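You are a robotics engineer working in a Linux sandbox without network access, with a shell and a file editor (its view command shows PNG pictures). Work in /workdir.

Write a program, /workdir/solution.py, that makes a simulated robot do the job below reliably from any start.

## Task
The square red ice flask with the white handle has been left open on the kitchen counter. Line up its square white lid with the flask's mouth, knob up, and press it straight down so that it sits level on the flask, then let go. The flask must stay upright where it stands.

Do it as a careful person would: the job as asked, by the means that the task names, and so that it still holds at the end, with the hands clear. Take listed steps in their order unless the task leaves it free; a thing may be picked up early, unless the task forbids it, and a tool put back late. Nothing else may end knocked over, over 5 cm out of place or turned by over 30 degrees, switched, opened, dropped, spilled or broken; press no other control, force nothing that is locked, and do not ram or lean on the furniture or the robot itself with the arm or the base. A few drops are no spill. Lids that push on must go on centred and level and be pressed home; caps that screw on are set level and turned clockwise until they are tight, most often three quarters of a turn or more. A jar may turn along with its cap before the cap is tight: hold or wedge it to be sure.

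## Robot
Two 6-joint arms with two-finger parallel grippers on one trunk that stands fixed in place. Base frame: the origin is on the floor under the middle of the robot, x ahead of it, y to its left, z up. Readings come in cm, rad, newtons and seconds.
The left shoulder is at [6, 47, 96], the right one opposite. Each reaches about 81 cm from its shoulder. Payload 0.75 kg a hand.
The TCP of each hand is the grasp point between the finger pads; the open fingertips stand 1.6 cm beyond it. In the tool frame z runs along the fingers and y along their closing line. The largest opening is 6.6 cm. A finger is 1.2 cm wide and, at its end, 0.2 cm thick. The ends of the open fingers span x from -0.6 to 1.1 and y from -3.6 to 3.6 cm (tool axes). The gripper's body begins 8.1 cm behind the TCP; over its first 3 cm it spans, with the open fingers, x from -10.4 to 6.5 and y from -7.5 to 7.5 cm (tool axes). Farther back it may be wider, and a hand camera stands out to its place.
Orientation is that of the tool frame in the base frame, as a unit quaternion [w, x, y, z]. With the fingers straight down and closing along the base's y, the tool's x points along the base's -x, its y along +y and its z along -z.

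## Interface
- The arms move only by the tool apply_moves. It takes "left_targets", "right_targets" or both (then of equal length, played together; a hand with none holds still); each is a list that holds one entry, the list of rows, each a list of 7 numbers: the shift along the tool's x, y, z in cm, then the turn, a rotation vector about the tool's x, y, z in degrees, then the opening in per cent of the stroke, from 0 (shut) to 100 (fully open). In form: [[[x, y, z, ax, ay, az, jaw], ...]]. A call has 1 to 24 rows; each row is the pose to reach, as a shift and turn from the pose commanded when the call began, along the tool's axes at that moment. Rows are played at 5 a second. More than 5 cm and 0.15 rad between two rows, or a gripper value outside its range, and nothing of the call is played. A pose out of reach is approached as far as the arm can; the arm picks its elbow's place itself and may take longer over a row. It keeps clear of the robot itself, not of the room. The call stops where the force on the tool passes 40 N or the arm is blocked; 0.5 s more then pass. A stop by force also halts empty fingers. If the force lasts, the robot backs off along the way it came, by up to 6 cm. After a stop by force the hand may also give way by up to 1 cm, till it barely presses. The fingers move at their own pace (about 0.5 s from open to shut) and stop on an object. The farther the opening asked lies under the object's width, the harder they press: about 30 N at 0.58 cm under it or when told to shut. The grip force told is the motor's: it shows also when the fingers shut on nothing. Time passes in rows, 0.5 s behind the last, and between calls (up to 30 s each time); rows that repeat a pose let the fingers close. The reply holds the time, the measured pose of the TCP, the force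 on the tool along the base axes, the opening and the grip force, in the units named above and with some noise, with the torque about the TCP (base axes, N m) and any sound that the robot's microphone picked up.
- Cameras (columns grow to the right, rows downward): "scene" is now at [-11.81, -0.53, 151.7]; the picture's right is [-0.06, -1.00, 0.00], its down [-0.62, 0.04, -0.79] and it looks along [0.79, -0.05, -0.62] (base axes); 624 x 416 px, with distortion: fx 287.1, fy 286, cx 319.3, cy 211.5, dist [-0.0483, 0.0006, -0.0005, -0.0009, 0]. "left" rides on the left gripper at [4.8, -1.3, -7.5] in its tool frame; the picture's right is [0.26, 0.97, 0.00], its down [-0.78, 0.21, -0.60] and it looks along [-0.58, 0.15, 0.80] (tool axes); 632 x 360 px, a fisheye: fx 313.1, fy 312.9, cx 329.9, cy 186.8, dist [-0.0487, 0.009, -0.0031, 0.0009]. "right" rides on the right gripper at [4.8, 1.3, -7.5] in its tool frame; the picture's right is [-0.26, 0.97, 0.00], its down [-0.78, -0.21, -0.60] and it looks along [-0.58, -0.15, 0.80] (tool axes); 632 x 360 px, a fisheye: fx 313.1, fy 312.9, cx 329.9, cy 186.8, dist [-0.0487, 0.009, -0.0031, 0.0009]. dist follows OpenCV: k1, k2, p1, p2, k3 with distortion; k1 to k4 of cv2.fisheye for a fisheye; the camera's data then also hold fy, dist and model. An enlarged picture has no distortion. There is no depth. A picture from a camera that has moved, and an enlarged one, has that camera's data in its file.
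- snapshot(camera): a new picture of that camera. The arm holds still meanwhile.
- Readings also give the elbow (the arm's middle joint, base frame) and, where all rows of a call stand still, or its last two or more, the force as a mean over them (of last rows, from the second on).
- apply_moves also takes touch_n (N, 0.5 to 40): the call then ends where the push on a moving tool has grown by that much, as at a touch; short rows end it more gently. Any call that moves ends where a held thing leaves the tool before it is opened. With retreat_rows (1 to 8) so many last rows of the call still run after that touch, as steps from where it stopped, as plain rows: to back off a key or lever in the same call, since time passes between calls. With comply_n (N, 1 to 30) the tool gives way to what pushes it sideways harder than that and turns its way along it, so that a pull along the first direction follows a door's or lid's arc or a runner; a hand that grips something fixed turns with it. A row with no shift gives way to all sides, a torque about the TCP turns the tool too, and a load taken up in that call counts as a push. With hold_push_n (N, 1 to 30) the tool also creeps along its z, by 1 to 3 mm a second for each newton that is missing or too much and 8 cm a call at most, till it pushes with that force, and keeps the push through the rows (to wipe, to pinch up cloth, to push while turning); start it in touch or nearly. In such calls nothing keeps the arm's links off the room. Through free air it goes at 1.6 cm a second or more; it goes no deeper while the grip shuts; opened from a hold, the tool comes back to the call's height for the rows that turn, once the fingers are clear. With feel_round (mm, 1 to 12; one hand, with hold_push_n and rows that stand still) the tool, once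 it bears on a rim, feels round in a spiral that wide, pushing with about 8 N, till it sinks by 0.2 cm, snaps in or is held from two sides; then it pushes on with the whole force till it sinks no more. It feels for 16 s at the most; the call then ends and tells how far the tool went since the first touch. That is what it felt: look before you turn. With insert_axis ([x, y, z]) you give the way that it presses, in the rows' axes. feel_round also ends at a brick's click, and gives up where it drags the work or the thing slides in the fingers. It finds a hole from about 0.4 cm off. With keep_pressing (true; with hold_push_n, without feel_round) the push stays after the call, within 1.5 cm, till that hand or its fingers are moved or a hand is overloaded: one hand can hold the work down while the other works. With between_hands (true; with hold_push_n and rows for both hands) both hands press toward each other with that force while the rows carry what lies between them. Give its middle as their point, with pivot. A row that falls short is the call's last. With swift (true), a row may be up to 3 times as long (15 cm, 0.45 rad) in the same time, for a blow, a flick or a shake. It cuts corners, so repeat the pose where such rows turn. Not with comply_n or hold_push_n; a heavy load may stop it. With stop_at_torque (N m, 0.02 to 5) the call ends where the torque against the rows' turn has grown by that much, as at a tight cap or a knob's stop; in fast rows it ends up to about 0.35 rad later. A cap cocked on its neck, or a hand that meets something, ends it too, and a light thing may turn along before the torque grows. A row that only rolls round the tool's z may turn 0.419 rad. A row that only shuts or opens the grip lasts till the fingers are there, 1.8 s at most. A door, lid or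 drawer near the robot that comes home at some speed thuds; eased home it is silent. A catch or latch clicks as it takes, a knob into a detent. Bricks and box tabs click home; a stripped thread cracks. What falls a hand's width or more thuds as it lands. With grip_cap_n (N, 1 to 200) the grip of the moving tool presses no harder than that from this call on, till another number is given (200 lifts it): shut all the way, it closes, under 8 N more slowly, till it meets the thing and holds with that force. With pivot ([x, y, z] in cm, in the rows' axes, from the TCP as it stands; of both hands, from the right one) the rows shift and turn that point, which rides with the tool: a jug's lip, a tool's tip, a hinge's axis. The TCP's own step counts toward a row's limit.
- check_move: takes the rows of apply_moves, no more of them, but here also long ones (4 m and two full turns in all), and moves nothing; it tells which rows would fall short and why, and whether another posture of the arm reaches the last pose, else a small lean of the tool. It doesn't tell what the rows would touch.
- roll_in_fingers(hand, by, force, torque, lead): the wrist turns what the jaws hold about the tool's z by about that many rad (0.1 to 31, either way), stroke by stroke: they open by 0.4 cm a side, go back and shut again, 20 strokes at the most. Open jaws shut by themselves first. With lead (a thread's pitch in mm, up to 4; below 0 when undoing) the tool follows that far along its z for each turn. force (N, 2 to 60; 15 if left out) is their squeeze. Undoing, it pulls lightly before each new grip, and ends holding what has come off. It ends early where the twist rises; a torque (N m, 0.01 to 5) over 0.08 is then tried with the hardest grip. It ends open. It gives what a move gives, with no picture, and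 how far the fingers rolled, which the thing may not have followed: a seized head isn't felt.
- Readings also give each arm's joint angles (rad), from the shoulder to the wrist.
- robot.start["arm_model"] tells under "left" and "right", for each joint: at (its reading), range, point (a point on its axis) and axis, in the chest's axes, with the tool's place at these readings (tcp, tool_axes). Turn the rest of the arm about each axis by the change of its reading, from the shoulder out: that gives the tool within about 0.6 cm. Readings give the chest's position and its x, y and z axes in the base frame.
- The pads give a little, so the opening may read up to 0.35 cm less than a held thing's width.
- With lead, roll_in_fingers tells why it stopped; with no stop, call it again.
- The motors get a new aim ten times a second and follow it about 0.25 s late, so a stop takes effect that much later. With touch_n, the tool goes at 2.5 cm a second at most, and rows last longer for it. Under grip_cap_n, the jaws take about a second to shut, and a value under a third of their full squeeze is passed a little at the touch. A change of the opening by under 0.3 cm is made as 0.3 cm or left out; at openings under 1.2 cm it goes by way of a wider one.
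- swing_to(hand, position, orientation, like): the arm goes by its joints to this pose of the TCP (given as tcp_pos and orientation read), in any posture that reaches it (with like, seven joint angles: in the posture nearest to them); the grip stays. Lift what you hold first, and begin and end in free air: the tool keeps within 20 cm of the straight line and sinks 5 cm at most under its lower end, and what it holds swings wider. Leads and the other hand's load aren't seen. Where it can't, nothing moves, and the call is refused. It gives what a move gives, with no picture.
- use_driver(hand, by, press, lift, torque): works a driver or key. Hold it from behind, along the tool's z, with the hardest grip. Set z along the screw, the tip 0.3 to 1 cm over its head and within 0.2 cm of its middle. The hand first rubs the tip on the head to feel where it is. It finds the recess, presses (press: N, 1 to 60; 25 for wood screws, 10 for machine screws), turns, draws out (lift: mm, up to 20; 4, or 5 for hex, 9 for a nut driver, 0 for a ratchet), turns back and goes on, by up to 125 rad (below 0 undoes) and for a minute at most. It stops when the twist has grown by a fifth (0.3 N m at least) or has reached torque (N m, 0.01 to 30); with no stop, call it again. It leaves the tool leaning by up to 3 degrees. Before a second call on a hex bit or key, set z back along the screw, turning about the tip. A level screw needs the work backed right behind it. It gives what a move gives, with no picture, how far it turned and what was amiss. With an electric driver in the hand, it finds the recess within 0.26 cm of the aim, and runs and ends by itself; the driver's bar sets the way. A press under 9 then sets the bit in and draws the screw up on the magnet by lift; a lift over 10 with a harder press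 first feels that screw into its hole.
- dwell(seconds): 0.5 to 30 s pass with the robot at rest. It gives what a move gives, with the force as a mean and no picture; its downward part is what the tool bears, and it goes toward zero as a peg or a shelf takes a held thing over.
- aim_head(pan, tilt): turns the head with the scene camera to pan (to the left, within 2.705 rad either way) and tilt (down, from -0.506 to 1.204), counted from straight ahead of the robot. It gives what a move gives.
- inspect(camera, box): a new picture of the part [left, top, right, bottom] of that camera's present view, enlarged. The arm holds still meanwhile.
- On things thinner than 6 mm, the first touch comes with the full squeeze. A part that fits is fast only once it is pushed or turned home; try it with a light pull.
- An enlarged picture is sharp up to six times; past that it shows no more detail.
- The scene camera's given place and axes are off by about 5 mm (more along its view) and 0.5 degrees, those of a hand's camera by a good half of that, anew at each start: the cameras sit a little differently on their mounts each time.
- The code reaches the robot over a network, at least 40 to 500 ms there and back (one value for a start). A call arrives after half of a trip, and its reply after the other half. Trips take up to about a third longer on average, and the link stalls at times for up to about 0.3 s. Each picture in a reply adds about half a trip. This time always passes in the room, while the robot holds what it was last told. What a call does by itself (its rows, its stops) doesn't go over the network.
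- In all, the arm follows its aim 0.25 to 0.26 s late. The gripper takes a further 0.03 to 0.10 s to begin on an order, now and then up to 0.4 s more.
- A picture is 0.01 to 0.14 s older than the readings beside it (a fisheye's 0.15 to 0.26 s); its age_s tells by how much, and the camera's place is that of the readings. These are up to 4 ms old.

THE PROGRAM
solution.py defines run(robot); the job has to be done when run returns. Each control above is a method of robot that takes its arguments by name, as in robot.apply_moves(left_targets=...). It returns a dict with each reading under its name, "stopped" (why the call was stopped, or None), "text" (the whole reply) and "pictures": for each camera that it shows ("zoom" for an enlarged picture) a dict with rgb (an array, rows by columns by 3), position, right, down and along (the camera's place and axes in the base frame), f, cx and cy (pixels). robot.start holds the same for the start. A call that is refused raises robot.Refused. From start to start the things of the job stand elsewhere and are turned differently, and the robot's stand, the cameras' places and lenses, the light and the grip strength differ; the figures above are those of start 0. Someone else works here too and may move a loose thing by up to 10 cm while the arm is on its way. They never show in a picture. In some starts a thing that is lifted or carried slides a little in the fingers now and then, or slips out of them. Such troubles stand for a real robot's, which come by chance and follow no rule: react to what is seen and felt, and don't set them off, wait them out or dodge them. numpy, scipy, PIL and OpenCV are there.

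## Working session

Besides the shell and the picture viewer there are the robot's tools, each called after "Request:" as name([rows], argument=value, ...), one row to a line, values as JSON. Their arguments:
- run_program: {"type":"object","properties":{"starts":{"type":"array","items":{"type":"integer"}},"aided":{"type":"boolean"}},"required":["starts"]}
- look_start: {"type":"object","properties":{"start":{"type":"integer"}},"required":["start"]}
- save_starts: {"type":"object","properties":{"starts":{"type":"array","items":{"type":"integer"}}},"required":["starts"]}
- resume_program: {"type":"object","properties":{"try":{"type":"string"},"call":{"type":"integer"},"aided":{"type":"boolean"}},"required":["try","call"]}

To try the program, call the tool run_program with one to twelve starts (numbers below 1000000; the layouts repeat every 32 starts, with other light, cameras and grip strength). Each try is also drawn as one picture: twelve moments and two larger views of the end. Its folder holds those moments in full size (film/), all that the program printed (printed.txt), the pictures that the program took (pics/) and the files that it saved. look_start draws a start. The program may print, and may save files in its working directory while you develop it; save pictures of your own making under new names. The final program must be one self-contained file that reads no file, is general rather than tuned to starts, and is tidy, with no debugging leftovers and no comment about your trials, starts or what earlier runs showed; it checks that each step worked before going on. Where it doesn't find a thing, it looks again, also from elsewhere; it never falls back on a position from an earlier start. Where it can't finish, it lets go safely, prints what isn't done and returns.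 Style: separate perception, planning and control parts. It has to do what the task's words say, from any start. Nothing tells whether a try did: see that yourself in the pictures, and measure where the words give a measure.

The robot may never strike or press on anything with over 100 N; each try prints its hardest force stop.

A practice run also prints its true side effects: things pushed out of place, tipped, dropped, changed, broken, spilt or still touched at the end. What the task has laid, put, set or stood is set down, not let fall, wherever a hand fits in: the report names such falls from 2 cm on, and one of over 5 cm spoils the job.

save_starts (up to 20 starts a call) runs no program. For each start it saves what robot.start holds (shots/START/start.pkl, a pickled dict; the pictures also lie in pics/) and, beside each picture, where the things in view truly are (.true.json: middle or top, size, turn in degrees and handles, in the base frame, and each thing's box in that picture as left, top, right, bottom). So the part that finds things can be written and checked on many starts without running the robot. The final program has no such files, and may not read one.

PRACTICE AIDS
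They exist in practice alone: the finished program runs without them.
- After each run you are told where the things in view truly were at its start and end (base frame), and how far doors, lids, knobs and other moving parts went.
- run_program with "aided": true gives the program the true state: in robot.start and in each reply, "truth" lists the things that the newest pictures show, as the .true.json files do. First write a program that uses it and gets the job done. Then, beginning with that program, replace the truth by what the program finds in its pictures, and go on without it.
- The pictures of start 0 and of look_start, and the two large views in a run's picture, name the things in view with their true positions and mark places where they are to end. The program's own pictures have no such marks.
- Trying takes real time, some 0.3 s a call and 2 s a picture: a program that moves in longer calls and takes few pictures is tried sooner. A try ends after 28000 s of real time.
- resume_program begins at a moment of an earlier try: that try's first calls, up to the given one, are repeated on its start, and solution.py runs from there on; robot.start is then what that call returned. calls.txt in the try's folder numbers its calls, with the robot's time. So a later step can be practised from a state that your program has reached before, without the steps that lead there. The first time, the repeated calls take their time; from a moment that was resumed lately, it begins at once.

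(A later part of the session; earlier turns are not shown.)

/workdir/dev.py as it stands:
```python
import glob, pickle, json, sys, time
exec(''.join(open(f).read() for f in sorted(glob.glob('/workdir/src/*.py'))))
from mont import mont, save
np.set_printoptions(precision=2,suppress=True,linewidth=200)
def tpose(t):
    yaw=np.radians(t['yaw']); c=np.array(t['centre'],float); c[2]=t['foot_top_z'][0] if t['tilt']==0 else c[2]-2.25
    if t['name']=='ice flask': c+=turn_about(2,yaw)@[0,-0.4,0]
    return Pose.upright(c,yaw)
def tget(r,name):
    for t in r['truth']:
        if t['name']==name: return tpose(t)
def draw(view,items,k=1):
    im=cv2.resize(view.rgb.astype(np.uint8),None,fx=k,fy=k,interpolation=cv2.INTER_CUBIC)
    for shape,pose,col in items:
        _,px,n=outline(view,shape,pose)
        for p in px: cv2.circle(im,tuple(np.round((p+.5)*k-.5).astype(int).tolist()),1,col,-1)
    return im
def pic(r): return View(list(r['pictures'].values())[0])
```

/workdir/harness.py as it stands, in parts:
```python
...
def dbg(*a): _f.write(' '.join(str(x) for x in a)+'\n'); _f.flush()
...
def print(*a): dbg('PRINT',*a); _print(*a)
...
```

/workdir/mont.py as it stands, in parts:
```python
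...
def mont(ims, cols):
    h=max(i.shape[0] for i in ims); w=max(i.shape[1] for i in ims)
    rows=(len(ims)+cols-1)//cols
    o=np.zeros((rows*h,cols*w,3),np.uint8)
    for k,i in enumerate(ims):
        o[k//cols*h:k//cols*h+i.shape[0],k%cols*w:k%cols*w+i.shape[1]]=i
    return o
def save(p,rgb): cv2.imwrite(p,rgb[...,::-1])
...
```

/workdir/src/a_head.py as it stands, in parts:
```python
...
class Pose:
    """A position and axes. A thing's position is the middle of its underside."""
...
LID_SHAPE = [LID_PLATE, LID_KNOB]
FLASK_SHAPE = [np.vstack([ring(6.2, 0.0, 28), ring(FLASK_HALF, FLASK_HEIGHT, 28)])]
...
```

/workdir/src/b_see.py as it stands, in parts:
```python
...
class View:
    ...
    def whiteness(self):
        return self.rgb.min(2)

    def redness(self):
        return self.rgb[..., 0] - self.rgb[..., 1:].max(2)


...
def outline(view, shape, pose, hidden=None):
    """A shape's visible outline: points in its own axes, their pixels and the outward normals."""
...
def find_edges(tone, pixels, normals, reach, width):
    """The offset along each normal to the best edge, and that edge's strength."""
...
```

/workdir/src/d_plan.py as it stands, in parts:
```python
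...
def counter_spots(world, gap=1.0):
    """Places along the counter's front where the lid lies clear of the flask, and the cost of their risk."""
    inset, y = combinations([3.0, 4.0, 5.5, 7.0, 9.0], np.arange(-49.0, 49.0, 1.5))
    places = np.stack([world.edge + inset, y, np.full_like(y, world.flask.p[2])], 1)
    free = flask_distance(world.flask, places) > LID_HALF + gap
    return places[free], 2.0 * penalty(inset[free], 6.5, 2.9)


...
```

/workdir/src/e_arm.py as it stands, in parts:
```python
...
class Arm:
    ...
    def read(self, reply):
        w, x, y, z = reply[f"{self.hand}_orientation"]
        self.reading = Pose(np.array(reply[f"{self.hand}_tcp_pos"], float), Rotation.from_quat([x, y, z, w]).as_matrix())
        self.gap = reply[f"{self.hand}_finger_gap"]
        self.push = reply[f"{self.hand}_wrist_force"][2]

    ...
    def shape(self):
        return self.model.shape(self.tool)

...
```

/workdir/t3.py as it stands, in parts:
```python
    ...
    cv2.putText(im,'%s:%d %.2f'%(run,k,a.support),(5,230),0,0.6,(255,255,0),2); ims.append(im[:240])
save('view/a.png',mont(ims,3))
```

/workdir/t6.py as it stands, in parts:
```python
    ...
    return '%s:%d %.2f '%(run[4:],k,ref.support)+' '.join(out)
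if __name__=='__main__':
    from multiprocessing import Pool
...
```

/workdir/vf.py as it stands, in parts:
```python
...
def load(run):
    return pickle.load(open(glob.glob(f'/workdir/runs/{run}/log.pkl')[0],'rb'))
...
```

Request:
run_program(starts=[0,8,3,20,31,2,12,14,17,22], aided=true)

```text
start 0: the program ran to its end; ended at 236 s after 131 calls; force stops 1, the hardest at 40 N; side effects: none; picture: runs/013_start0/film.png
truly, at the start (base frame, cm): ice flask lid middle [62.1, 13.5, 87.2], turned 151.0 degrees; ice flask middle [66.3, -14.8, 92.5], turned -13.0 degrees
truly, at the end (base frame, cm): ice flask lid middle [66.5, -15.1, 102.3], turned 167.0 degrees; ice flask middle [66.3, -14.8, 92.5], turned -13.0 degrees
truly, parts that move: rice dispenser lever slides from 0 (shut) to 30 (open) mm: -0 at the start, -0 to -0 on the way, -0 at the end; chopstick drawer slides from 0 (shut) to 360 (open) mm: 0 at the start, 0 to 0 on the way, 0 at the end; spoon drawer slides from 0 (shut) to 360 (open) mm: 0 at the start, 0 to 0 on the way, 0 at the end; unlock button slides from 0 (shut) to 3 (open) mm: -0 at the start, -0 to -0 on the way, -0 at the end; dispense button slides from 0 (shut) to 3 (open) mm: -0 at the start, -0 to -0 on the way, -0 at the end; reboil button slides from 0 (shut) to 3 (open) mm: -0 at the start, -0 to -0 on the way, -0 at the end; blender dial turns from 0 (shut) to 120 (open) degrees: 0 at the start, 0 to 0 on the way, 0 at the end; blender paddle turns from 0 (shut) to 360 (open) degrees: 0 at the start, 0 to 0 on the way, 0 at the end
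The lid is pressed onto the flask.

start 8: the program ran to its end; ended at 132 s after 90 calls; force stops 0; side effects: none; picture: runs/013_start8/film.png
truly, at the start (base frame, cm): ice flask lid middle [61.1, 13.5, 87.2], turned -85.0 degrees; ice flask middle [62.4, -9.3, 92.5], turned -85.0 degrees
truly, at the end (base frame, cm): ice flask lid middle [62.0, -9.4, 102.3], turned -86.0 degrees; ice flask middle [62.4, -9.3, 92.5], turned -85.0 degrees
truly, parts that move: rice dispenser lever slides from 0 (shut) to 30 (open) mm: -0 at the start, -0 to -0 on the way, -0 at the end; chopstick drawer slides from 0 (shut) to 360 (open) mm: 0 at the start, 0 to 0 on the way, 0 at the end; spoon drawer slides from 0 (shut) to 360 (open) mm: 0 at the start, 0 to 0 on the way, 0 at the end; cook button slides from 0 (shut) to 3 (open) mm: -0 at the start, -0 to -0 on the way, -0 at the end; unlock button slides from 0 (shut) to 3 (open) mm: -0 at the start, -0 to -0 on the way, -0 at the end; dispense button slides from 0 (shut) to 3 (open) mm: -0 at the start, -0 to -0 on the way, -0 at the end; reboil button slides from 0 (shut) to 3 (open) mm: -0 at the start, -0 to -0 on the way, -0 at the end; blender dial turns from 0 (shut) to 120 (open) degrees: 0 at the start, 0 to 0 on the way, 0 at the end
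Starting afresh: the lid isn't where it was.
The lid is pressed onto the flask.

start 3: the program ran to its end; ended at 170 s after 121 calls; force stops 0; side effects: none; picture: runs/013_start3/film.png
truly, at the start (base frame, cm): ice flask lid middle [64.1, 17.4, 87.2], turned 99.0 degrees; ice flask middle [61.2, -2.5, 92.5], turned 61.0 degrees
truly, at the end (base frame, cm): ice flask lid middle [61.5, -2.5, 102.3], turned 61.0 degrees; ice flask middle [61.2, -2.5, 92.5], turned 61.0 degrees; peanut bowl middle [67.0, -57.0, 87.6], turned 0.0 degrees
truly, parts that move: rice dispenser lever slides from 0 (shut) to 30 (open) mm: -0 at the start, -0 to -0 on the way, -0 at the end; unlock button slides from 0 (shut) to 3 (open) mm: -0 at the start, -0 to -0 on the way, -0 at the end; dispense button slides from 0 (shut) to 3 (open) mm: -0 at the start, -0 to -0 on the way, -0 at the end; spoon drawer slides from 0 (shut) to 360 (open) mm: 0 at the start, 0 to 0 on the way, 0 at the end; chopstick drawer slides from 0 (shut) to 360 (open) mm: 0 at the start, 0 to 0 on the way, 0 at the end; reboil button slides from 0 (shut) to 3 (open) mm: -0 at the start, -0 to -0 on the way, -0 at the end; blender dial turns from 0 (shut) to 120 (open) degrees: 0 at the start, 0 to 0 on the way, 0 at the end; blender paddle turns from 0 (shut) to 360 (open) degrees: 0 at the start, 0 to 0 on the way, 0 at the end
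The lid is pressed onto the flask.

start 20: the program ran to its end; ended at 61 s after 47 calls; force stops 0; side effects: none; picture: runs/013_start20/film.png
truly, at the start (base frame, cm): ice flask lid middle [58.2, 2.7, 87.2], turned 25.0 degrees; ice flask middle [64.6, -20.8, 92.5], turned 96.0 degrees
truly, at the end (base frame, cm): ice flask lid middle [65.1, -20.9, 102.3], turned 6.0 degrees; ice flask middle [64.6, -20.8, 92.5], turned 96.0 degrees
truly, parts that move: rice dispenser lever slides from 0 (shut) to 30 (open) mm: -0 at the start, -0 to -0 on the way, -0 at the end; chopstick drawer slides from 0 (shut) to 360 (open) mm: 0 at the start, 0 to 0 on the way, 0 at the end; spoon drawer slides from 0 (shut) to 360 (open) mm: 0 at the start, 0 to 0 on the way, 0 at the end; unlock button slides from 0 (shut) to 3 (open) mm: -0 at the start, -0 to -0 on the way, -0 at the end; dispense button slides from 0 (shut) to 3 (open) mm: -0 at the start, -0 to -0 on the way, -0 at the end; reboil button slides from 0 (shut) to 3 (open) mm: -0 at the start, -0 to -0 on the way, -0 at the end; blender dial turns from 0 (shut) to 120 (open) degrees: 0 at the start, 0 to 0 on the way, 0 at the end
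The lid is pressed onto the flask.

start 31: the program ran to its end; ended at 217 s after 117 calls; force stops 2, the hardest at 40 N; side effects: none; picture: runs/013_start31/film.png
truly, at the start (base frame, cm): ice flask lid middle [60.8, 19.9, 87.2], turned 173.0 degrees; ice flask middle [63.5, -6.0, 92.5], turned -110.0 degrees
truly, at the end (base frame, cm): ice flask lid middle [63.3, -5.9, 102.3], turned 160.0 degrees; ice flask middle [63.5, -6.0, 92.5], turned -110.0 degrees; peanut bowl middle [67.0, -57.0, 87.6], turned 0.0 degrees
truly, parts that move: rice dispenser lever slides from 0 (shut) to 30 (open) mm: -0 at the start, -0 to -0 on the way, -0 at the end; spoon drawer slides from 0 (shut) to 360 (open) mm: 0 at the start, 0 to 0 on the way, 0 at the end; chopstick drawer slides from 0 (shut) to 360 (open) mm: 0 at the start, 0 to 0 on the way, 0 at the end; unlock button slides from 0 (shut) to 3 (open) mm: -0 at the start, -0 to -0 on the way, -0 at the end; dispense button slides from 0 (shut) to 3 (open) mm: -0 at the start, -0 to -0 on the way, -0 at the end; reboil button slides from 0 (shut) to 3 (open) mm: -0 at the start, -0 to -0 on the way, -0 at the end; blender dial turns from 0 (shut) to 120 (open) degrees: 0 at the start, 0 to 0 on the way, 0 at the end; blender paddle turns from 0 (shut) to 360 (open) degrees: 0 at the start, 0 to 0 on the way, 0 at the end
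The lid is pressed onto the flask.

start 2: the program ran to its end; ended at 121 s after 76 calls; force stops 0; side effects: none; picture: runs/013_start2/film.png
truly, at the start (base frame, cm): ice flask lid middle [57.3, 16.2, 87.2], turned -10.0 degrees; ice flask middle [58.2, -11.8, 92.5], turned 13.0 degrees
truly, at the end (base frame, cm): ice flask lid middle [58.4, -12.0, 102.3], turned 13.0 degrees; ice flask middle [58.2, -11.8, 92.5], turned 13.0 degrees; peanut bowl middle [67.0, -62.0, 87.6], turned 0.0 degrees
truly, parts that move: rice dispenser lever slides from 0 (shut) to 30 (open) mm: -0 at the start, -0 to -0 on the way, -0 at the end; chopstick drawer slides from 0 (shut) to 360 (open) mm: 0 at the start, 0 to 0 on the way, 0 at the end; spoon drawer slides from 0 (shut) to 360 (open) mm: 0 at the start, 0 to 0 on the way, 0 at the end; unlock button slides from 0 (shut) to 3 (open) mm: -0 at the start, -0 to -0 on the way, -0 at the end; dispense button slides from 0 (shut) to 3 (open) mm: -0 at the start, -0 to -0 on the way, -0 at the end; reboil button slides from 0 (shut) to 3 (open) mm: -0 at the start, -0 to -0 on the way, -0 at the end; blender dial turns from 0 (shut) to 120 (open) degrees: 0 at the start, 0 to 0 on the way, 0 at the end
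The lid is pressed onto the flask.

start 12: the program ran to its end; ended at 146 s after 84 calls; force stops 0; side effects: none; picture: runs/013_start12/film.png
truly, at the start (base frame, cm): ice flask lid middle [62.6, 15.6, 87.2], turned -167.0 degrees; ice flask middle [66.4, -6.4, 92.5], turned -100.0 degrees
truly, at the end (base frame, cm): ice flask lid middle [65.9, -6.2, 102.3], turned 171.0 degrees; ice flask middle [66.4, -6.4, 92.5], turned -100.0 degrees; peanut bowl middle [67.0, -57.0, 87.6], turned 0.0 degrees
truly, parts that move: rice dispenser lever slides from 0 (shut) to 30 (open) mm: -0 at the start, -0 to -0 on the way, -0 at the end; unlock button slides from 0 (shut) to 3 (open) mm: -0 at the start, -0 to -0 on the way, -0 at the end; chopstick drawer slides from 0 (shut) to 360 (open) mm: 0 at the start, 0 to 0 on the way, 0 at the end; dispense button slides from 0 (shut) to 3 (open) mm: -0 at the start, -0 to -0 on the way, -0 at the end; spoon drawer slides from 0 (shut) to 360 (open) mm: 0 at the start, 0 to 0 on the way, 0 at the end; reboil button slides from 0 (shut) to 3 (open) mm: -0 at the start, -0 to -0 on the way, -0 at the end; blender dial turns from 0 (shut) to 120 (open) degrees: 0 at the start, 0 to 0 on the way, 0 at the end; blender paddle turns from 0 (shut) to 360 (open) degrees: 0 at the start, 0 to 0 on the way, 0 at the end
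The lid is pressed onto the flask.

start 14: the program ran to its end; ended at 164 s after 98 calls; force stops 1, the hardest at 40 N; side effects: none; picture: runs/013_start14/film.png
truly, at the start (base frame, cm): ice flask lid middle [61.0, 16.2, 87.2], turned 119.0 degrees; ice flask middle [57.3, -7.0, 92.5], turned -158.0 degrees
truly, at the end (base frame, cm): ice flask lid middle [57.2, -6.3, 102.3], turned 113.0 degrees; ice flask middle [57.3, -7.0, 92.5], turned -158.0 degrees; peanut bowl middle [67.0, -57.0, 87.6], turned 0.0 degrees
truly, parts that move: rice dispenser lever slides from 0 (shut) to 30 (open) mm: -0 at the start, -0 to -0 on the way, -0 at the end; unlock button slides from 0 (shut) to 3 (open) mm: -0 at the start, -0 to -0 on the way, -0 at the end; chopstick drawer slides from 0 (shut) to 360 (open) mm: 0 at the start, 0 to 0 on the way, 0 at the end; spoon drawer slides from 0 (shut) to 360 (open) mm: 0 at the start, 0 to 0 on the way, 0 at the end; dispense button slides from 0 (shut) to 3 (open) mm: -0 at the start, -0 to -0 on the way, -0 at the end; reboil button slides from 0 (shut) to 3 (open) mm: -0 at the start, -0 to -0 on the way, -0 at the end; blender dial turns from 0 (shut) to 120 (open) degrees: 0 at the start, 0 to 0 on the way, 0 at the end
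Starting afresh: the lid has slipped out of the fingers.
The lid is pressed onto the flask.

start 17: the program ran to its end; ended at 131 s after 85 calls; force stops 1, the hardest at 40 N; side effects: none; picture: runs/013_start17/film.png
truly, at the start (base frame, cm): ice flask lid middle [64.2, 18.2, 87.2], turned 173.0 degrees; ice flask middle [62.4, -1.9, 92.5], turned -107.0 degrees
truly, at the end (base frame, cm): ice flask lid middle [62.1, -1.8, 102.3], turned 163.0 degrees; ice flask middle [62.4, -1.9, 92.5], turned -107.0 degrees; peanut bowl middle [67.0, -67.0, 87.6], turned 0.0 degrees
truly, parts that move: rice dispenser lever slides from 0 (shut) to 30 (open) mm: -0 at the start, -0 to -0 on the way, -0 at the end; chopstick drawer slides from 0 (shut) to 360 (open) mm: 0 at the start, 0 to 0 on the way, 0 at the end; spoon drawer slides from 0 (shut) to 360 (open) mm: 0 at the start, 0 to 0 on the way, 0 at the end; unlock button slides from 0 (shut) to 3 (open) mm: -0 at the start, -0 to -0 on the way, -0 at the end; dispense button slides from 0 (shut) to 3 (open) mm: -0 at the start, -0 to -0 on the way, -0 at the end; cook button slides from 0 (shut) to 3 (open) mm: -0 at the start, -0 to -0 on the way, -0 at the end; reboil button slides from 0 (shut) to 3 (open) mm: -0 at the start, -0 to -0 on the way, -0 at the end; blender dial turns from 0 (shut) to 120 (open) degrees: 0 at the start, 0 to 0 on the way, 0 at the end
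Starting afresh: the lid isn't where it was.
The lid is pressed onto the flask.

start 22: the program ran to its end; ended at 184 s after 122 calls; force stops 0; side effects: none; picture: runs/013_start22/film.png
truly, at the start (base frame, cm): ice flask lid middle [62.8, 16.9, 87.2], turned 91.0 degrees; ice flask middle [70.3, -14.3, 92.5], turned -105.0 degrees
truly, at the end (base frame, cm): ice flask lid middle [70.0, -14.1, 102.3], turned 75.0 degrees; ice flask middle [70.3, -14.3, 92.5], turned -105.0 degrees
truly, parts that move: rice dispenser lever slides from 0 (shut) to 30 (open) mm: -0 at the start, -0 to -0 on the way, -0 at the end; chopstick drawer slides from 0 (shut) to 360 (open) mm: 0 at the start, 0 to 0 on the way, 0 at the end; spoon drawer slides from 0 (shut) to 360 (open) mm: 0 at the start, 0 to 0 on the way, 0 at the end; blender dial turns from 0 (shut) to 120 (open) degrees: 0 at the start, 0 to 0 on the way, 0 at the end
Starting afresh: the lid isn't where it was.
The lid is pressed onto the flask.
```

```bash
cd /workdir && sed -i 's/np.arange(-49.0, 49.0, 1.5)/np.arange(-43.0, 43.0, 1.5)/' src/d_plan.py && cat > rep.py <<'E'
import sys,re,glob,pickle,numpy as np
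np.set_printoptions(precision=2,suppress=True,linewidth=200)
for d in sorted(sum((glob.glob(f'/workdir/runs/{a}*') for a in sys.argv[1:]),[])):
    L=open(d+'/dbg.txt').read().split('\n'); log,fits=pickle.load(open(d+'/log.pkl','rb'))
    tr=[r['truth'] for n,k,r in log if r.get('truth') and len([t for t in r['truth'] if t['name'].startswith('ice')])==2]
    s=''
    if tr:
        g=lambda T,n:[t for t in T if t['name']==n][0]
        l,f=g(tr[-1],'ice flask lid'),g(tr[-1],'ice flask'); y=np.radians(f['yaw']); c=np.array(f['centre'][:2])+0.4*np.array([np.sin(y),-np.cos(y)])
        s='true %.2f %.0f t%.0f flaskmove %.1f'%(np.linalg.norm(np.array(l['centre'][:2])-c),(l['yaw']-f['yaw']+45)%90-45,l['tilt'],np.linalg.norm(np.array(g(tr[0],'ice flask')['centre'])-f['centre']))
    sp=lambda k,spread:[x['support'] for x in fits if x['kind']==k and tuple(x['spread'])[:3]==spread[0] and tuple(x['spread'])[3]==spread[1]]
    mn=lambda a:'%.2f'%min(a) if a else '-'
    plans=[' '.join(np.array(l.split())[[1,3,5]])+('C' if 'True' in l else 'R' if float(re.findall(r'[-\d.]+',l.split('goal')[1])[2])>95 else 'c') for l in L if l.startswith('PLAN') and 'None' not in l]
    press=[re.search(r'F\[(.*?)\]',l).group(1).split(',')[2].strip()+('!' if 'False' in l else '') for l in L if re.match(r'  bear [23]\d\.',l)]
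    print(d.split('/')[-1],s,'seen',[l.split('misfit')[1] for l in L if l.startswith('SURVEY')][-1:],'| sup hand',mn(sp('lid',((1,1,1),.07))),'held',mn(sp('lid',((1,1,.6),.06))),'lying',mn(sp('lid',((2,2,1),.03))),'flask',mn(sp('flask',((2,2,.03),.002))),'|',plans,'press',press,'stops',sum('!! call' in l for l in L),[l[22:50] for l in L if l.startswith('PRINT') and 'pressed' not in l],L[-2][4:])
E
python3 rep.py 013
```

```text
013_start0 true 0.30 0 t0 flaskmove 0.0 seen [' [0.29 0.18 0.36]'] | sup hand 0.91 held 0.66 lying 0.76 flask 0.92 | ['left -57 40c', 'right 29 28C', 'right 27 31C'] press ['0.0!', '36.7'] stops 1 [] t 232.5 calls 131
013_start12 true 0.17 1 t0 flaskmove 0.0 seen [' [0.14 0.46 0.28]'] | sup hand 0.98 held 0.79 lying 0.89 flask 0.91 | ['left -51 40c', 'right 40 25C'] press ['33.7'] stops 0 [] t 143.3 calls 84
013_start14 true 0.33 1 t0 flaskmove 0.0 seen [' [0.26 1.04 0.34]'] | sup hand 0.80 held 0.88 lying 0.94 flask 0.97 | ['left -55 25R', 'left -55 25R', 'right 19 35C'] press ['0.2!'] stops 2 [' the lid has slipped out of '] t 162.8 calls 98
013_start17 true 0.08 0 t0 flaskmove 0.0 seen [' [0.26 0.29 0.34]'] | sup hand 0.38 held 0.92 lying 0.96 flask 0.96 | ['left -13 28R', 'left -34 28R', 'right 31 25C'] press ['0.2!'] stops 1 [" the lid isn't where it was."] t 130.5 calls 85
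013_start2 true 0.22 0 t0 flaskmove 0.0 seen [' [0.26 0.2  0.1 ]'] | sup hand 0.92 held 0.66 lying 0.78 flask 0.91 | ['left -57 45c', 'right 30 25C'] press ['27.4'] stops 0 [] t 119.1 calls 76
013_start20 true 0.17 0 t0 flaskmove 0.0 seen [' [0.22 0.5  0.15]'] | sup hand 0.96 held 0.93 lying 0.91 flask 0.95 | ['right 37 35C'] press ['32.2'] stops 0 [] t 59.4 calls 47
013_start22 true 0.13 0 t0 flaskmove 0.0 seen [' [0.19 0.98 0.4 ]'] | sup hand 0.35 held 0.87 lying 0.96 flask 0.96 | ['left -54 35c', 'right 33 25C', 'left -20 25c', 'right 29 25C'] press ['26.4'] stops 0 [" the lid isn't where it was."] t 183.3 calls 122
013_start3 true 0.20 0 t0 flaskmove 0.0 seen [' [0.2  0.28 0.38]'] | sup hand 0.82 held 0.84 lying 0.85 flask 0.96 | ['left -1 28R', 'right 47 25C', 'right 44 25C'] press ['30.1', '31.1'] stops 0 [] t 168.5 calls 121
013_start31 true 0.18 0 t0 flaskmove 0.0 seen [' [0.22 0.24 0.4 ]'] | sup hand 0.88 held 0.88 lying 0.83 flask 0.96 | ['left -7 40c', 'right 40 25C', 'right 34 25C'] press ['1.9!', '-0.3!'] stops 2 [] t 213.7 calls 117
013_start8 true 0.07 -1 t0 flaskmove 0.0 seen [' [0.03 0.57 0.25]'] | sup hand 0.49 held 0.94 lying 0.94 flask 0.95 | ['left -13 40c', 'left -51 22R', 'right 52 31C'] press ['25.1'] stops 0 [" the lid isn't where it was."] t 130.9 calls 90
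```

```bash
cd /workdir && cat > tl.sh <<'E'
#!/bin/bash
# tl.sh RUN FROM TO : compact timeline
sed -E 's/ +/ /g; s/\[ /[/g; s/array\(//g; s/the force on the tool passed.*/40N/' runs/$1/dbg.txt | awk '/^ truth/{t=$0; sub(/\) \(.*/,"",t); sub(/ truth \(/,"",t); next} /^ calib/{next} /^ fit lid/{print $0, "T", t; next} {print}' | cut -c1-170 | sed -n "$2,$3p"
E
chmod +x tl.sh; ./tl.sh 013_start0 32 140
```

```text
 move #34 t59 l p[47.61 9.61 107.27] wr 49.1 F[0.8, -0.2, -9.3] gap 6.54 miss [-0.21 0.19 0.16] [0.2 0.2 0. ]
 move #35 t64 l p[37.73 49.1 112.54] wr 39.8 F[2.4, -0.5, -9.6] gap 6.54 miss [-0.27 -0.23 0.54] [0.5 -1.2 -0.3]
 fit lid pic 37 sup 1.00 vis 53 [59.42 3.57 85.19] yaw 2.0 tilt 0.2 d [0.42 0.57 0.19] T [59. , 3.5, 85. ]), -178.0, 0
 fit flask pic 38 sup 0.96 vis 76 [66.78 -15.13 85.07] yaw -13.1 tilt 0.2 d [-0.84 -0.15 0. ]
SURVEY edge 55.5 flask [66.78 -15.13 85.07] yaw -13.1 tilt 0.2 lid [59.42 3.57 85.19] yaw 2.0 tilt 0.2 misfit [20.09 15.13 0.24]
PLAN right head 29 pitch 28 turn -15 goal [66.74 -15.14 100.07] yaw -13.1 tilt 0.0 closes True cost 1.2
 move #41 t75 r p[47.85 -2.83 107.21] wr 53.8 F[-10.5, -14.8, -5.2] gap 6.60 miss [-0.07 0.09 0.1 ] [0. -0.1 0.3]
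 move #42 t78 r p[53.05 -0.14 95.18] wr 54.7 F[-15.1, -16.3, -0.1] gap 6.60 miss [-0.09 -0.17 -0.12] [-0.4 0. -0. ]
 fit lid pic 42 sup 0.97 vis 30 [58.44 2.49 84.51] yaw -3.5 tilt 9.1 d [-0.98 -1.08 -0.67] T [59. , 3.5, 85. ]), -178.0, 0
 move #44 t83 r p[57.46 2.42 91.09] wr 53.5 F[0.6, 3.1, 5.3] gap 6.60 miss [0.01 -0.04 -0.34] [-0.1 0.4 -0.3]
 fit lid pic 44 sup 0.96 vis 38 [59.74 1.42 84.68] yaw -4.4 tilt 9.8 d [1. -1.12 -0.22] T [59. , 3.5, 85. ]), -178.0, 0
 move #46 t85 r p[57.51 2.59 91.59] wr 53.9 F[-11.8, -15.0, 5.2] gap 6.60 miss [0.05 0.13 0.16] [0.4 -0.2 0.4]
 fit lid pic 46 sup 0.99 vis 34 [59.72 1.57 84.81] yaw -4.1 tilt 9.8 d [-0.1 -0.07 -0.12] T [59. , 3.5, 85. ]), -178.0, 0
 move #48 t88 r p[59.19 3.31 89.51] wr 55.5 F[-13.9, -16.2, 5.7] gap 6.60 miss [-0.01 -0.13 -0.12] [0.3 -0.2 0.1]
 bear 4.0 #49 t90 r p[59.2 3.33 89.23] wr 55.5 F[9.7, 12.5, 6.4] gap 6.60 True
 bear 4.0 #50 t92 r p[59.21 3.31 89.22] wr 55.4 F[6.9, 9.8, 7.4] gap 6.60 True
 bear -2.0 #51 t94 r p[59.29 3.21 89.32] wr 55.4 F[3.5, 4.8, 1.8] gap 6.60 True
 grip 0.0 #52 t97 r p[59.22 3.33 89.29] wr 55.5 F[-0.1, -0.4, 2.8] gap 2.64
 move #53 t98 r p[59.16 3.5 91.1 ] wr 55.9 F[1.1, 0.3, -9.2] gap 2.64 miss [-0.04 0.06 -1.13] [-0.3 0.5 0.1]
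 fit lid pic 53 sup 0.99 vis 31 [59.56 3.34 87. ] yaw 1.9 tilt 0.8 d [0.26 -0.39 -0.06] T [59.2 , 3.3 , 86.85]), -178.0, 1
 fit flask pic 54 sup 0.92 vis 58 [66.82 -15.14 85.06] yaw -13.1 tilt 0.2 d [0.05 -0.01 -0. ]
 move #56 t104 r p[59.52 2.32 107.46] wr 55.8 F[6.3, 4.2, -6.7] gap 2.64 miss [-0.05 -0.09 0.42] [0.3 -0.1 -0.2]
 move #57 t107 r p[66.43 -15.14 107.21] wr 55.3 F[-0.3, 0.3, -9.5] gap 2.64 miss [-0.05 0.06 0.1 ] [0. -0.2 0.1]
 fit lid pic 57 sup 0.82 vis 30 [67.48 -15.13 103.38] yaw -14.7 tilt 0.3 d [0.79 -0.19 0.21] T [67. , -15.2 , 103.25]), 165.0, 0
 move #59 t111 r p[66.47 -15.47 104.93] wr 54.0 F[22.7, 15.7, 1.3] gap 2.64 miss [-0. -0.13 -0.47] [-0.5 0.8 -0.1]
 move #60 t112 r p[66.48 -15.34 105.43] wr 53.9 F[23.3, 13.9, 2.1] gap 2.64 miss [0.01 0. 0.03] [0.3 -0.1 0.1]
 fit lid pic 60 sup 0.72 vis 30 [66.69 -15.04 101.32] yaw -12.6 tilt 0.1 d [-0.06 0.08 -0.08] T [66.2 , -15.1 , 101.25]), 167.0, 1
 fit flask pic 61 sup 0.97 vis 44 [66.79 -15.13 85.06] yaw -13.0 tilt 0.1 d [0.01 0. -0. ]
 move #63 t116 r p[66.45 -15.35 104.31] wr 53.6 F[3.0, 1.0, 6.8] gap 2.64 miss [-0.03 -0.01 0.01] [-0.2 0.2 -0.2]
 bear 4.0 #64 t118 r p[66.44 -15.33 104.13] wr 53.6 F[-10.7, -6.0, 3.9] gap 2.64 True
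 fit lid pic 64 sup 0.71 vis 30 [66.72 -15.15 100.14] yaw -13.1 tilt 0.5 d [0.03 0. 0.04] T [66.3, -15.2, 100. ]), 167.0, 0
 bear 13.0 #66 t121 r p[66.57 -15.34 104.06] wr 53.5 F[5.9, 7.3, 21.9] gap 2.64 True
 !! call 67 apply_moves stopped in row 6 (right hand): 40N
 bear 26.0 #67 t123 r p[66.63 -15.41 104.1 ] wr 53.4 F[-3.7, -2.7, 0.0] gap 2.64 False
 bear -4.0 #68 t125 r p[66.61 -15.33 104.13] wr 53.5 F[-6.3, -5.5, -1.5] gap 2.64 True
 grip 100.0 #69 t127 r p[66.64 -15.37 104.15] wr 53.5 F[-6.2, -4.2, -1.6] gap 6.54
 move #70 t129 r p[64.88 -15.75 105.73] wr 52.4 F[20.1, 10.8, -1.1] gap 6.54 miss [0.17 0.13 -0.62] [-0.1 0.1 0.1]
 move #71 t131 r p[59.93 -17.18 109.87] wr 55.5 F[-19.5, -12.4, -9.2] gap 6.54 miss [0. -0.03 -0.36] [-0.2 0. -0.2]
 move #72 t133 r p[53.9 -18.61 111.78] wr 52.0 F[18.1, 11.0, 7.3] gap 6.54 miss [-0.23 0.08 -0.45] [-0.5 1.3 0.3]
 move #73 t137 r p[37.79 -49.06 112.72] wr 40.6 F[12.2, -1.4, 6.0] gap 6.54 miss [-0.21 0.31 0.72] [-0.8 -1.9 0. ]
 fit lid pic 75 sup 0.82 vis 53 [66.32 -13.24 100.19] yaw -11.8 tilt 0.3 d [0.32 -1.24 0.19] T [66. , -13.3, 100. ]), 168.0, 0
 fit flask pic 76 sup 0.98 vis 51 [66.77 -15.13 85.07] yaw -12.9 tilt 0.1 d [-0.85 -0.15 -0. ]
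SURVEY edge 55.5 flask [66.77 -15.13 85.07] yaw -12.9 tilt 0.1 lid [66.5 -13.27 100.07] yaw -11.8 tilt 0.3 misfit [1.88 1.17 0.33]
PLAN right head 27 pitch 31 turn -1 goal [66.73 -15.13 100.07] yaw -12.9 tilt 0.0 closes True cost 0.5
 move #78 t147 r p[54.31 -19.07 111.93] wr 51.7 F[-15.5, -8.0, -6.3] gap 6.54 miss [-0.44 0.23 -0.25] [-0.1 1. 0.9]
 move #79 t149 r p[60.07 -16.26 110.27] wr 55.7 F[-20.1, -9.3, -9.5] gap 6.54 miss [-0.02 0.3 0.09] [-0.1 -0.4 0.5]
 fit lid pic 79 sup 0.91 vis 34 [65.47 -13.54 100.45] yaw -15.4 tilt 9.4 d [-0.16 1.72 1.16] T [66. , -13.3, 100. ]), 168.0, 0
 move #81 t154 r p[64.56 -14.43 106.02] wr 53.3 F[1.3, 1.4, 6.5] gap 6.54 miss [0.07 -0.13 -0.31] [-0.3 0.6 -0.2]
 fit lid pic 81 sup 0.91 vis 38 [66.14 -14.83 100.29] yaw -16.4 tilt 10.0 d [0.73 -1.11 -0.05] T [66. , -13.3, 100. ]), 168.0, 0
 move #83 t157 r p[64.6 -14.24 105.89] wr 53.1 F[21.9, 9.1, 3.9] gap 6.54 miss [0.11 0.06 -0.43] [0.1 0. 0.2]
 fit lid pic 83 sup 0.91 vis 36 [66.21 -14.89 100.4 ] yaw -16.6 tilt 10.0 d [-0.04 -0.15 -0.1 ] T [66. , -13.3, 100. ]), 168.0, 0
 move #85 t160 r p[66.26 -13.35 104.33] wr 54.2 F[-20.3, -11.5, -4.2] gap 6.54 miss [-0.01 0.04 -0.19] [0.3 -0.4 -0. ]
 bear 4.0 #86 t162 r p[66.39 -13.18 104.13] wr 54.2 F[14.6, 8.2, 15.3] gap 6.54 True
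 bear -2.0 #87 t165 r p[66.31 -13.12 104.17] wr 54.3 F[-1.5, -0.1, 3.5] gap 6.54 True
 grip 0.0 #88 t167 r p[66.33 -13.11 104.17] wr 54.3 F[-8.6, -3.9, 2.5] gap 2.64
 move #89 t169 r p[66.36 -13.28 106.63] wr 55.4 F[-3.4, -1.8, -9.0] gap 2.64 miss [0.09 0.11 -0.49] [-0.2 0.4 -0.1]
 fit lid pic 89 sup 0.71 vis 39 [66.24 -13.53 102.78] yaw -13.5 tilt 1.0 d [-0.14 -0.15 0.21] T [66. , -13.7, 102.6]), 167.0, 1
 fit flask pic 90 sup 0.98 vis 54 [66.79 -15.13 85.06] yaw -13.0 tilt 0.1 d [0.02 0.01 -0. ]
 move #92 t172 r p[66.41 -14.21 106.53] wr 55.2 F[27.6, 13.5, 3.7] gap 2.64 miss [0.03 0.11 -0.59] [-0.3 0.6 -0.1]
 move #93 t173 r p[66.56 -15.24 107.21] wr 54.9 F[25.9, 12.5, 2.7] gap 2.64 miss [0.06 0.01 0.09] [0.1 -0.1 0.1]
 fit lid pic 93 sup 0.73 vis 41 [66.44 -15.24 103.13] yaw -13.3 tilt 0.8 d [-0.18 0.08 -0.01] T [66.4 , -15.4 , 102.85]), 167.0, 1
 move #95 t177 r p[66.7 -15. 104.93] wr 54.3 F[2.9, 2.2, 7.0] gap 2.64 miss [0.05 0.04 -0.51] [-0.4 0.5 -0.1]
 fit lid pic 95 sup 0.71 vis 37 [67.03 -15.11 100.62] yaw -11.8 tilt 0.4 d [0.29 0.01 -0.24] T [66.6, -15.2, 100.5]), 168.0, 1
 move #97 t180 r p[66.64 -14.78 104.25] wr 54.0 F[25.6, 11.3, 1.6] gap 2.64 miss [-0.01 0.26 -1.19] [-0.1 0.6 0.5]
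 move #98 t181 r p[66.66 -14.96 105.23] wr 54.3 F[9.9, 4.3, -5.2] gap 2.64 miss [0.01 0.08 -0.21] [-0.2 0.4 -0. ]
 fit lid pic 98 sup 0.74 vis 38 [66.7 -15.01 101.38] yaw -13.2 tilt 0.3 d [-0.01 0.05 0.22] T [66.3 , -15.1 , 101.25]), 167.0, 0
 fit flask pic 99 sup 0.97 vis 44 [66.79 -15.12 85.06] yaw -13.0 tilt 0.1 d [0.02 0.01 -0. ]
 move #101 t185 r p[66.74 -14.9 104.37] wr 54.0 F[6.4, 4.3, 9.3] gap 2.64 miss [0.09 0.14 0.03] [-0.3 -0.4 -0. ]
 bear 4.0 #102 t188 r p[66.78 -14.91 104.37] wr 53.9 F[-1.1, -1.1, 9.8] gap 2.64 True
 fit lid pic 102 sup 0.68 vis 36 [66.89 -14.97 100.14] yaw -12.8 tilt 0.5 d [-0.02 0.04 -0.17] T [66.5, -15.1, 100. ]), 167.0, 0
 move #104 t191 r p[66.71 -15.01 104.93] wr 54.3 F[-2.7, -2.3, -9.5] gap 2.64 miss [-0.07 -0.1 -0.94] [-0.5 0.9 -0.3]
 fit lid pic 104 sup 0.71 vis 37 [66.88 -15.16 100.86] yaw -13.3 tilt 0.6 d [0.11 -0.01 0. ] T [66.4 , -15.2 , 100.75]), 167.0, 1
 fit flask pic 105 sup 0.97 vis 44 [66.79 -15.12 85.06] yaw -13.0 tilt 0.1 d [0.02 0.01 -0. ]
 move #107 t195 r p[66.58 -15.09 104.41] wr 54.0 F[23.3, 11.7, 4.8] gap 2.64 miss [-0.07 -0.05 0.07] [-0.5 0.4 0.2]
 bear 4.0 #108 t197 r p[66.58 -15.06 104.37] wr 54.0 F[-17.9, -8.4, 4.5] gap 2.64 True
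 fit lid pic 108 sup 0.66 vis 38 [66.4 -15.18 100.25] yaw -13.1 tilt 0.3 d [-0.24 0.01 -0.05] T [66.1, -15.3, 100. ]), 167.0, 0
 move #110 t200 r p[66.57 -15.13 105.27] wr 54.5 F[-3.3, -1.3, -9.0] gap 2.64 miss [-0.01 -0.07 -0.6 ] [-0.5 0.6 -0.2]
 fit lid pic 110 sup 0.68 vis 40 [66.54 -15.34 101.12] yaw -13.4 tilt 0.7 d [-0.05 -0.05 -0.09] T [66.2 , -15.4 , 100.95]), 167.0, 1
 move #112 t203 r p[66.5 -15.01 104.88] wr 54.2 F[20.3, 9.3, 0.6] gap 2.64 miss [-0.15 0.03 -0.56] [-0.6 0.8 0.1]
 move #113 t204 r p[66.55 -14.92 105.06] wr 54.2 F[9.7, 5.1, -3.1] gap 2.64 miss [-0.1 0.12 -0.38] [-0.1 0.4 0.3]
 move #114 t205 r p[66.64 -15.06 105.26] wr 54.2 F[2.6, 1.3, -7.2] gap 2.64 miss [-0.01 -0.02 -0.18] [0.3 0.3 0.1]
 fit lid pic 114 sup 0.71 vis 38 [66.73 -15.14 101.01] yaw -13.0 tilt 0.7 d [0.03 -0.01 -0.18] T [66.2, -15.2, 100.9]), 167.0, 1
 fit flask pic 115 sup 0.97 vis 44 [66.79 -15.13 85.06] yaw -13.0 tilt 0.1 d [0.02 0.01 -0. ]
 move #117 t209 r p[66.8 -14.98 104.19] wr 54.2 F[5.8, 1.0, 8.0] gap 2.64 miss [0.15 0.07 -0.15] [-0.2 -0.3 -0.2]
 bear 4.0 #118 t211 r p[66.82 -14.96 104.18] wr 54.2 F[-12.9, -6.6, 5.6] gap 2.64 True
 fit lid pic 118 sup 0.68 vis 37 [66.93 -15.12 100.1 ] yaw -13.0 tilt 0.5 d [0.01 -0.06 -0.01] T [66.4, -15.2, 100. ]), 167.0, 0
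 bear 13.0 #120 t215 r p[66.86 -14.95 104.11] wr 54.2 F[4.7, 2.0, 23.8] gap 2.64 True
 bear 26.0 #121 t217 r p[66.9 -14.94 104.06] wr 54.1 F[8.1, 2.5, 36.7] gap 2.64 True
 bear -4.0 #122 t219 r p[66.84 -14.95 104.21] wr 54.2 F[-2.2, -0.4, 2.3] gap 2.64 True
 grip 100.0 #123 t221 r p[66.92 -15.04 104.2 ] wr 54.2 F[-10.6, -3.9, -1.8] gap 6.60
 move #124 t223 r p[65.31 -15.76 105.95] wr 53.2 F[21.2, 8.7, 0.6] gap 6.60 miss [0.2 0.13 -0.45] [-0.1 -0. -0.1]
 move #125 t225 r p[60.63 -17.86 110.29] wr 55.3 F[2.0, 1.4, -8.8] gap 6.60 miss [0. 0.13 0.03] [0.2 -0.3 0.3]
 move #126 t227 r p[54.96 -20.67 112.46] wr 51.5 F[20.2, 8.1, 8.9] gap 6.60 miss [-0.23 -0.13 0.2 ] [0. 0.4 -0.1]
 move #127 t231 r p[37.81 -49.14 112.83] wr 41.0 F[13.0, -0.7, 6.8] gap 6.60 miss [-0.19 0.23 0.83] [-0.7 -1.7 0.1]
 fit lid pic 129 sup 0.76 vis 53 [66.86 -14.99 100.16] yaw -12.8 tilt 0.4 d [0.36 1.01 0.16] T [66.5, -15.1, 100. ]), 167.0, 0
 fit flask pic 130 sup 0.97 vis 42 [66.78 -15.12 85.07] yaw -13.0 tilt 0.1 d [-0.85 -0.17 -0. ]
SURVEY edge 55.5 flask [66.78 -15.12 85.07] yaw -13.0 tilt 0.1 lid [67.01 -15.02 100.07] yaw -12.8 tilt 0.4 misfit [0.29 0.18 0.36]
PRINT The lid is pressed onto the flask.
END t 232.5 calls 131
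```

```bash
cd /workdir && cat > vf.py <<'E'
# vf.py cols run:pic run:pic ...  -> view/a.png with fits drawn (green: on an edge)
from dev import *
def load(run):
    return pickle.load(open(glob.glob(f'/workdir/runs/{run}/log.pkl')[0],'rb'))
def drawfit(run,k):
    log,fits=load(run); v=pic(log[k][2]); im=v.rgb.astype(np.uint8).copy(); txt=f'{run}:{k}'
    for f in fits:
        if f['pic']!=k: continue
        sh,tone=(LID_SHAPE,v.whiteness()) if f['kind']=='lid' else (FLASK_SHAPE,v.redness()); txt+=' %.2f'%f['support']
        hid=None if f['hidden'] is None else np.unpackbits(f['hidden'])[:v.height*v.width].reshape(v.height,v.width)
        if hid is not None: cv2.drawContours(im,cv2.findContours(hid,cv2.RETR_LIST,cv2.CHAIN_APPROX_NONE)[0],-1,(0,255,255),1)
        _,px,n=outline(v,sh,Pose(*f['pose']),hid)
        if len(px):
            off,st=find_edges(tone,px,n,3,2)
            for p,o,s in zip(px,off,st): cv2.circle(im,tuple(np.round(p).astype(int).tolist()),1,(0,255,0) if abs(o)<1.2 and s>8 else (255,128,0) if s>8 else (255,0,255),-1)
    cv2.putText(im,txt,(5,im.shape[0]-8),0,0.6,(255,255,0),2); return im
if __name__=='__main__':
    save('view/a.png',mont([drawfit(a.split(':')[0],int(a.split(':')[1])) for a in sys.argv[2:]],int(sys.argv[1])))
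E
grep -E "fit lid" runs/013_start2/dbg.txt | awk '$6<0.8' | cut -c1-60; python3 vf.py 2 013_start0:64 013_start0:129 013_start0:61 013_start2:74
```

```text
    fit lid pic 59 sup 0.72 vis 29 [ 58.18 -12.25 101.4 ] ya
    fit lid pic 63 sup 0.66 vis 33 [ 58.38 -12.26 100.35] ya
    fit lid pic 74 sup 0.78 vis 53 [ 58.31 -12.05 100.34] ya
```

View /workdir/view/a.png

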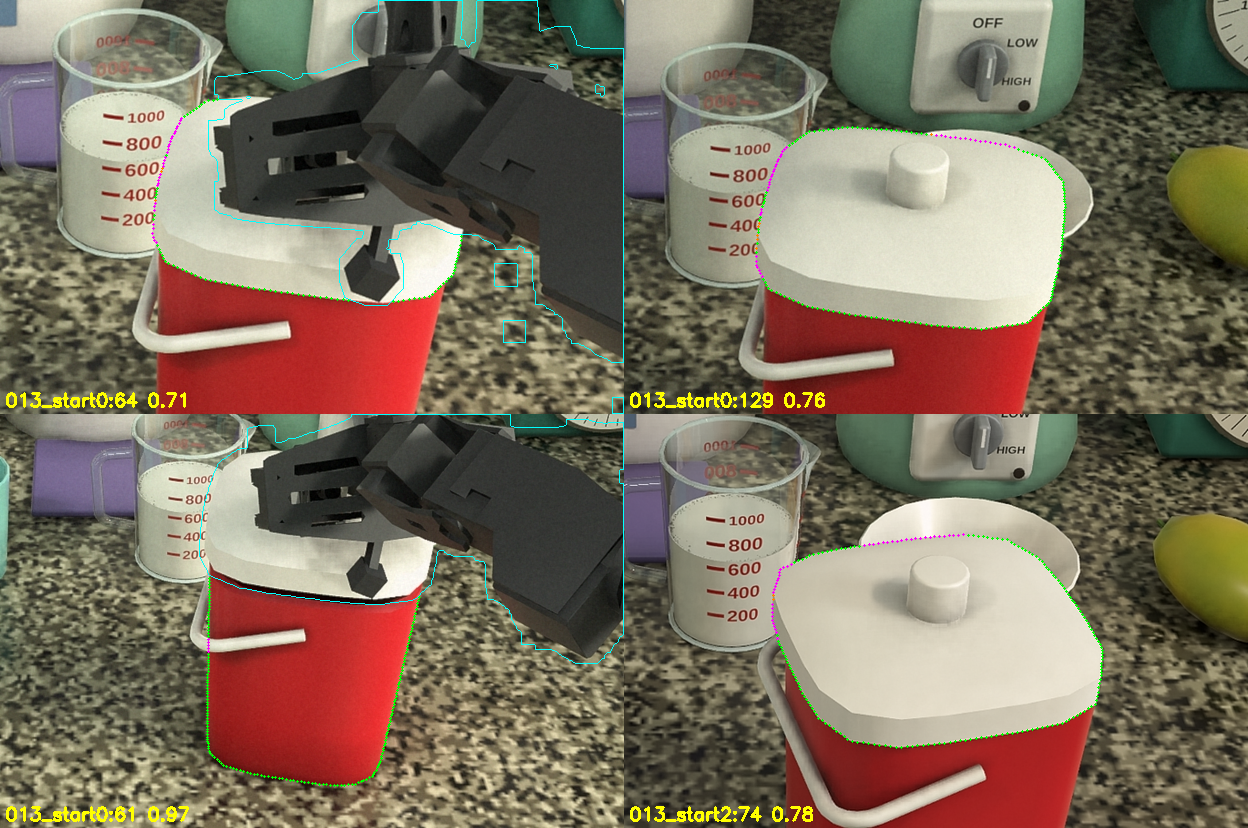

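```bash
cd /workdir && cat > replay.py <<'E'
# replay.py RUN FROM TO : writes a solution.py that replays logged calls FROM+1..TO with truth peeks
import sys,pickle
log,_=pickle.load(open(f'runs/{sys.argv[1]}/log.pkl','rb')); a,b=map(int,sys.argv[2:4])
calls=[(k+1,n,kw) for k,(n,kw,r) in enumerate(log) if a<=k<b and n=='apply_moves']
open('solution.py','w').write('''CALLS=%r
def run(robot):
    f=open('dbg.txt','w')
    def peek(tag,r):
        t=robot.snapshot(camera='scene')['truth']; h='%s'
        f.write('%%s %%s %%s %%s\\n'%%(tag,[(x['centre'],x['yaw'],x['tilt']) for x in t if x['name'].startswith('ice')],r and (r[h+'_tcp_pos'],r[h+'_wrist_force']),r and bool(r['stopped']))); f.flush()
        robot.inspect(camera='scene',box=%s)
    peek('start',None)
    for k,n,kw in CALLS: peek(k,getattr(robot,n)(**kw))
'''%(calls,list(calls[0][2])[0].split('_')[0],[kw for n,kw,r in log[:a] if n=='inspect'][-1]['box']))
E
python3 replay.py 013_start0 65 72; sed -n '60,70p' runs/013_start0/calls.txt | cut -c1-100
```

```text
60 111.7 s apply_moves
61 112.2 s inspect
62 113.6 s inspect
63 115.5 s apply_moves
64 117.7 s apply_moves
65 118.1 s inspect
66 121.2 s apply_moves
67 123.2 s apply_moves
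68 125.3 s apply_moves
69 127.3 s apply_moves
70 128.9 s apply_moves
```

Request:
resume_program(try="013_start0", call=65, aided=true)

```text
start 0: the program ran to its end; ended at 143 s after 23 calls; force stops 1, the hardest at 40 N; side effects: none; picture: runs/014_start0/film.png
truly, at the start (base frame, cm): ice flask lid middle [62.1, 13.5, 87.2], turned 151.0 degrees; ice flask middle [66.3, -14.8, 92.5], turned -13.0 degrees
truly, at the end (base frame, cm): ice flask lid middle [66.3, -14.9, 102.3], turned 167.0 degrees; ice flask middle [66.3, -14.8, 92.5], turned -13.0 degrees; milk jug middle [87.5, -6.3, 91.0], turned 90.0 degrees; mango piece middle [87.5, -24.7, 87.0], turned -119.0 degrees; fruit bowl middle [88.5, -23.0, 87.1], turned 0.0 degrees
truly, parts that move: rice dispenser lever slides from 0 (shut) to 30 (open) mm: -0 at the start, -0 to -0 on the way, -0 at the end; chopstick drawer slides from 0 (shut) to 360 (open) mm: 0 at the start, 0 to 0 on the way, 0 at the end; spoon drawer slides from 0 (shut) to 360 (open) mm: 0 at the start, 0 to 0 on the way, 0 at the end; unlock button slides from 0 (shut) to 3 (open) mm: -0 at the start, -0 to -0 on the way, -0 at the end; dispense button slides from 0 (shut) to 3 (open) mm: -0 at the start, -0 to -0 on the way, -0 at the end; reboil button slides from 0 (shut) to 3 (open) mm: -0 at the start, -0 to -0 on the way, -0 at the end; blender dial turns from 0 (shut) to 120 (open) degrees: 0 at the start, 0 to 0 on the way, 0 at the end
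```

```bash
cd /workdir && cat runs/014_start0/dbg.txt; ls runs/013_start0/film runs/014_start0/pics | grep -v json
```

```text
start [([66.3, -15.2, 102.3], 167.0, 0), ([66.3, -14.8, 92.5], -13.0, 0)] None None
66 [([66.3, -15.2, 102.3], 167.0, 0), ([66.3, -14.8, 92.5], -13.0, 0)] ([66.47, -17.5, 103.68], [8.8, 8.0, 23.4]) False
67 [([66.4, -15.2, 102.3], 167.0, 0), ([66.3, -14.8, 92.5], -13.0, 0)] ([66.52, -17.55, 103.75], [-4.7, -2.8, -0.5]) True
68 [([66.4, -15.1, 102.3], 167.0, 0), ([66.3, -14.8, 92.5], -13.0, 0)] ([66.54, -17.49, 103.77], [-8.7, -6.1, -1.0]) False
69 [([66.3, -14.9, 102.3], 167.0, 0), ([66.3, -14.8, 92.5], -13.0, 0)] ([66.56, -17.5, 103.79], [-6.3, -4.5, -0.7]) False
70 [([66.3, -14.9, 102.3], 167.0, 0), ([66.3, -14.8, 92.5], -13.0, 0)] ([64.82, -17.91, 105.38], [19.7, 10.9, -0.3]) False
71 [([66.3, -14.9, 102.3], 167.0, 0), ([66.3, -14.8, 92.5], -13.0, 0)] ([59.81, -19.35, 109.4], [-17.8, -11.3, -8.5]) False
72 [([66.3, -14.9, 102.3], 167.0, 0), ([66.3, -14.8, 92.5], -13.0, 0)] ([53.79, -20.84, 111.33], [18.4, 11.3, 7.9]) False
runs/013_start0/film:
00_0s.png
01_14s.png
02_33s.png
03_51s.png
04_66s.png
05_88s.png
06_107s.png
07_129s.png
08_147s.png
09_177s.png
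10_209s.png
11_236s.png

runs/014_start0/pics:
083_zoom.png
084_scene.png
085_zoom.png
087_scene.png
088_zoom.png
090_scene.png
091_zoom.png
093_scene.png
094_zoom.png
096_scene.png
097_zoom.png
099_scene.png
100_zoom.png
102_scene.png
103_zoom.png
105_scene.png
106_zoom.png
```

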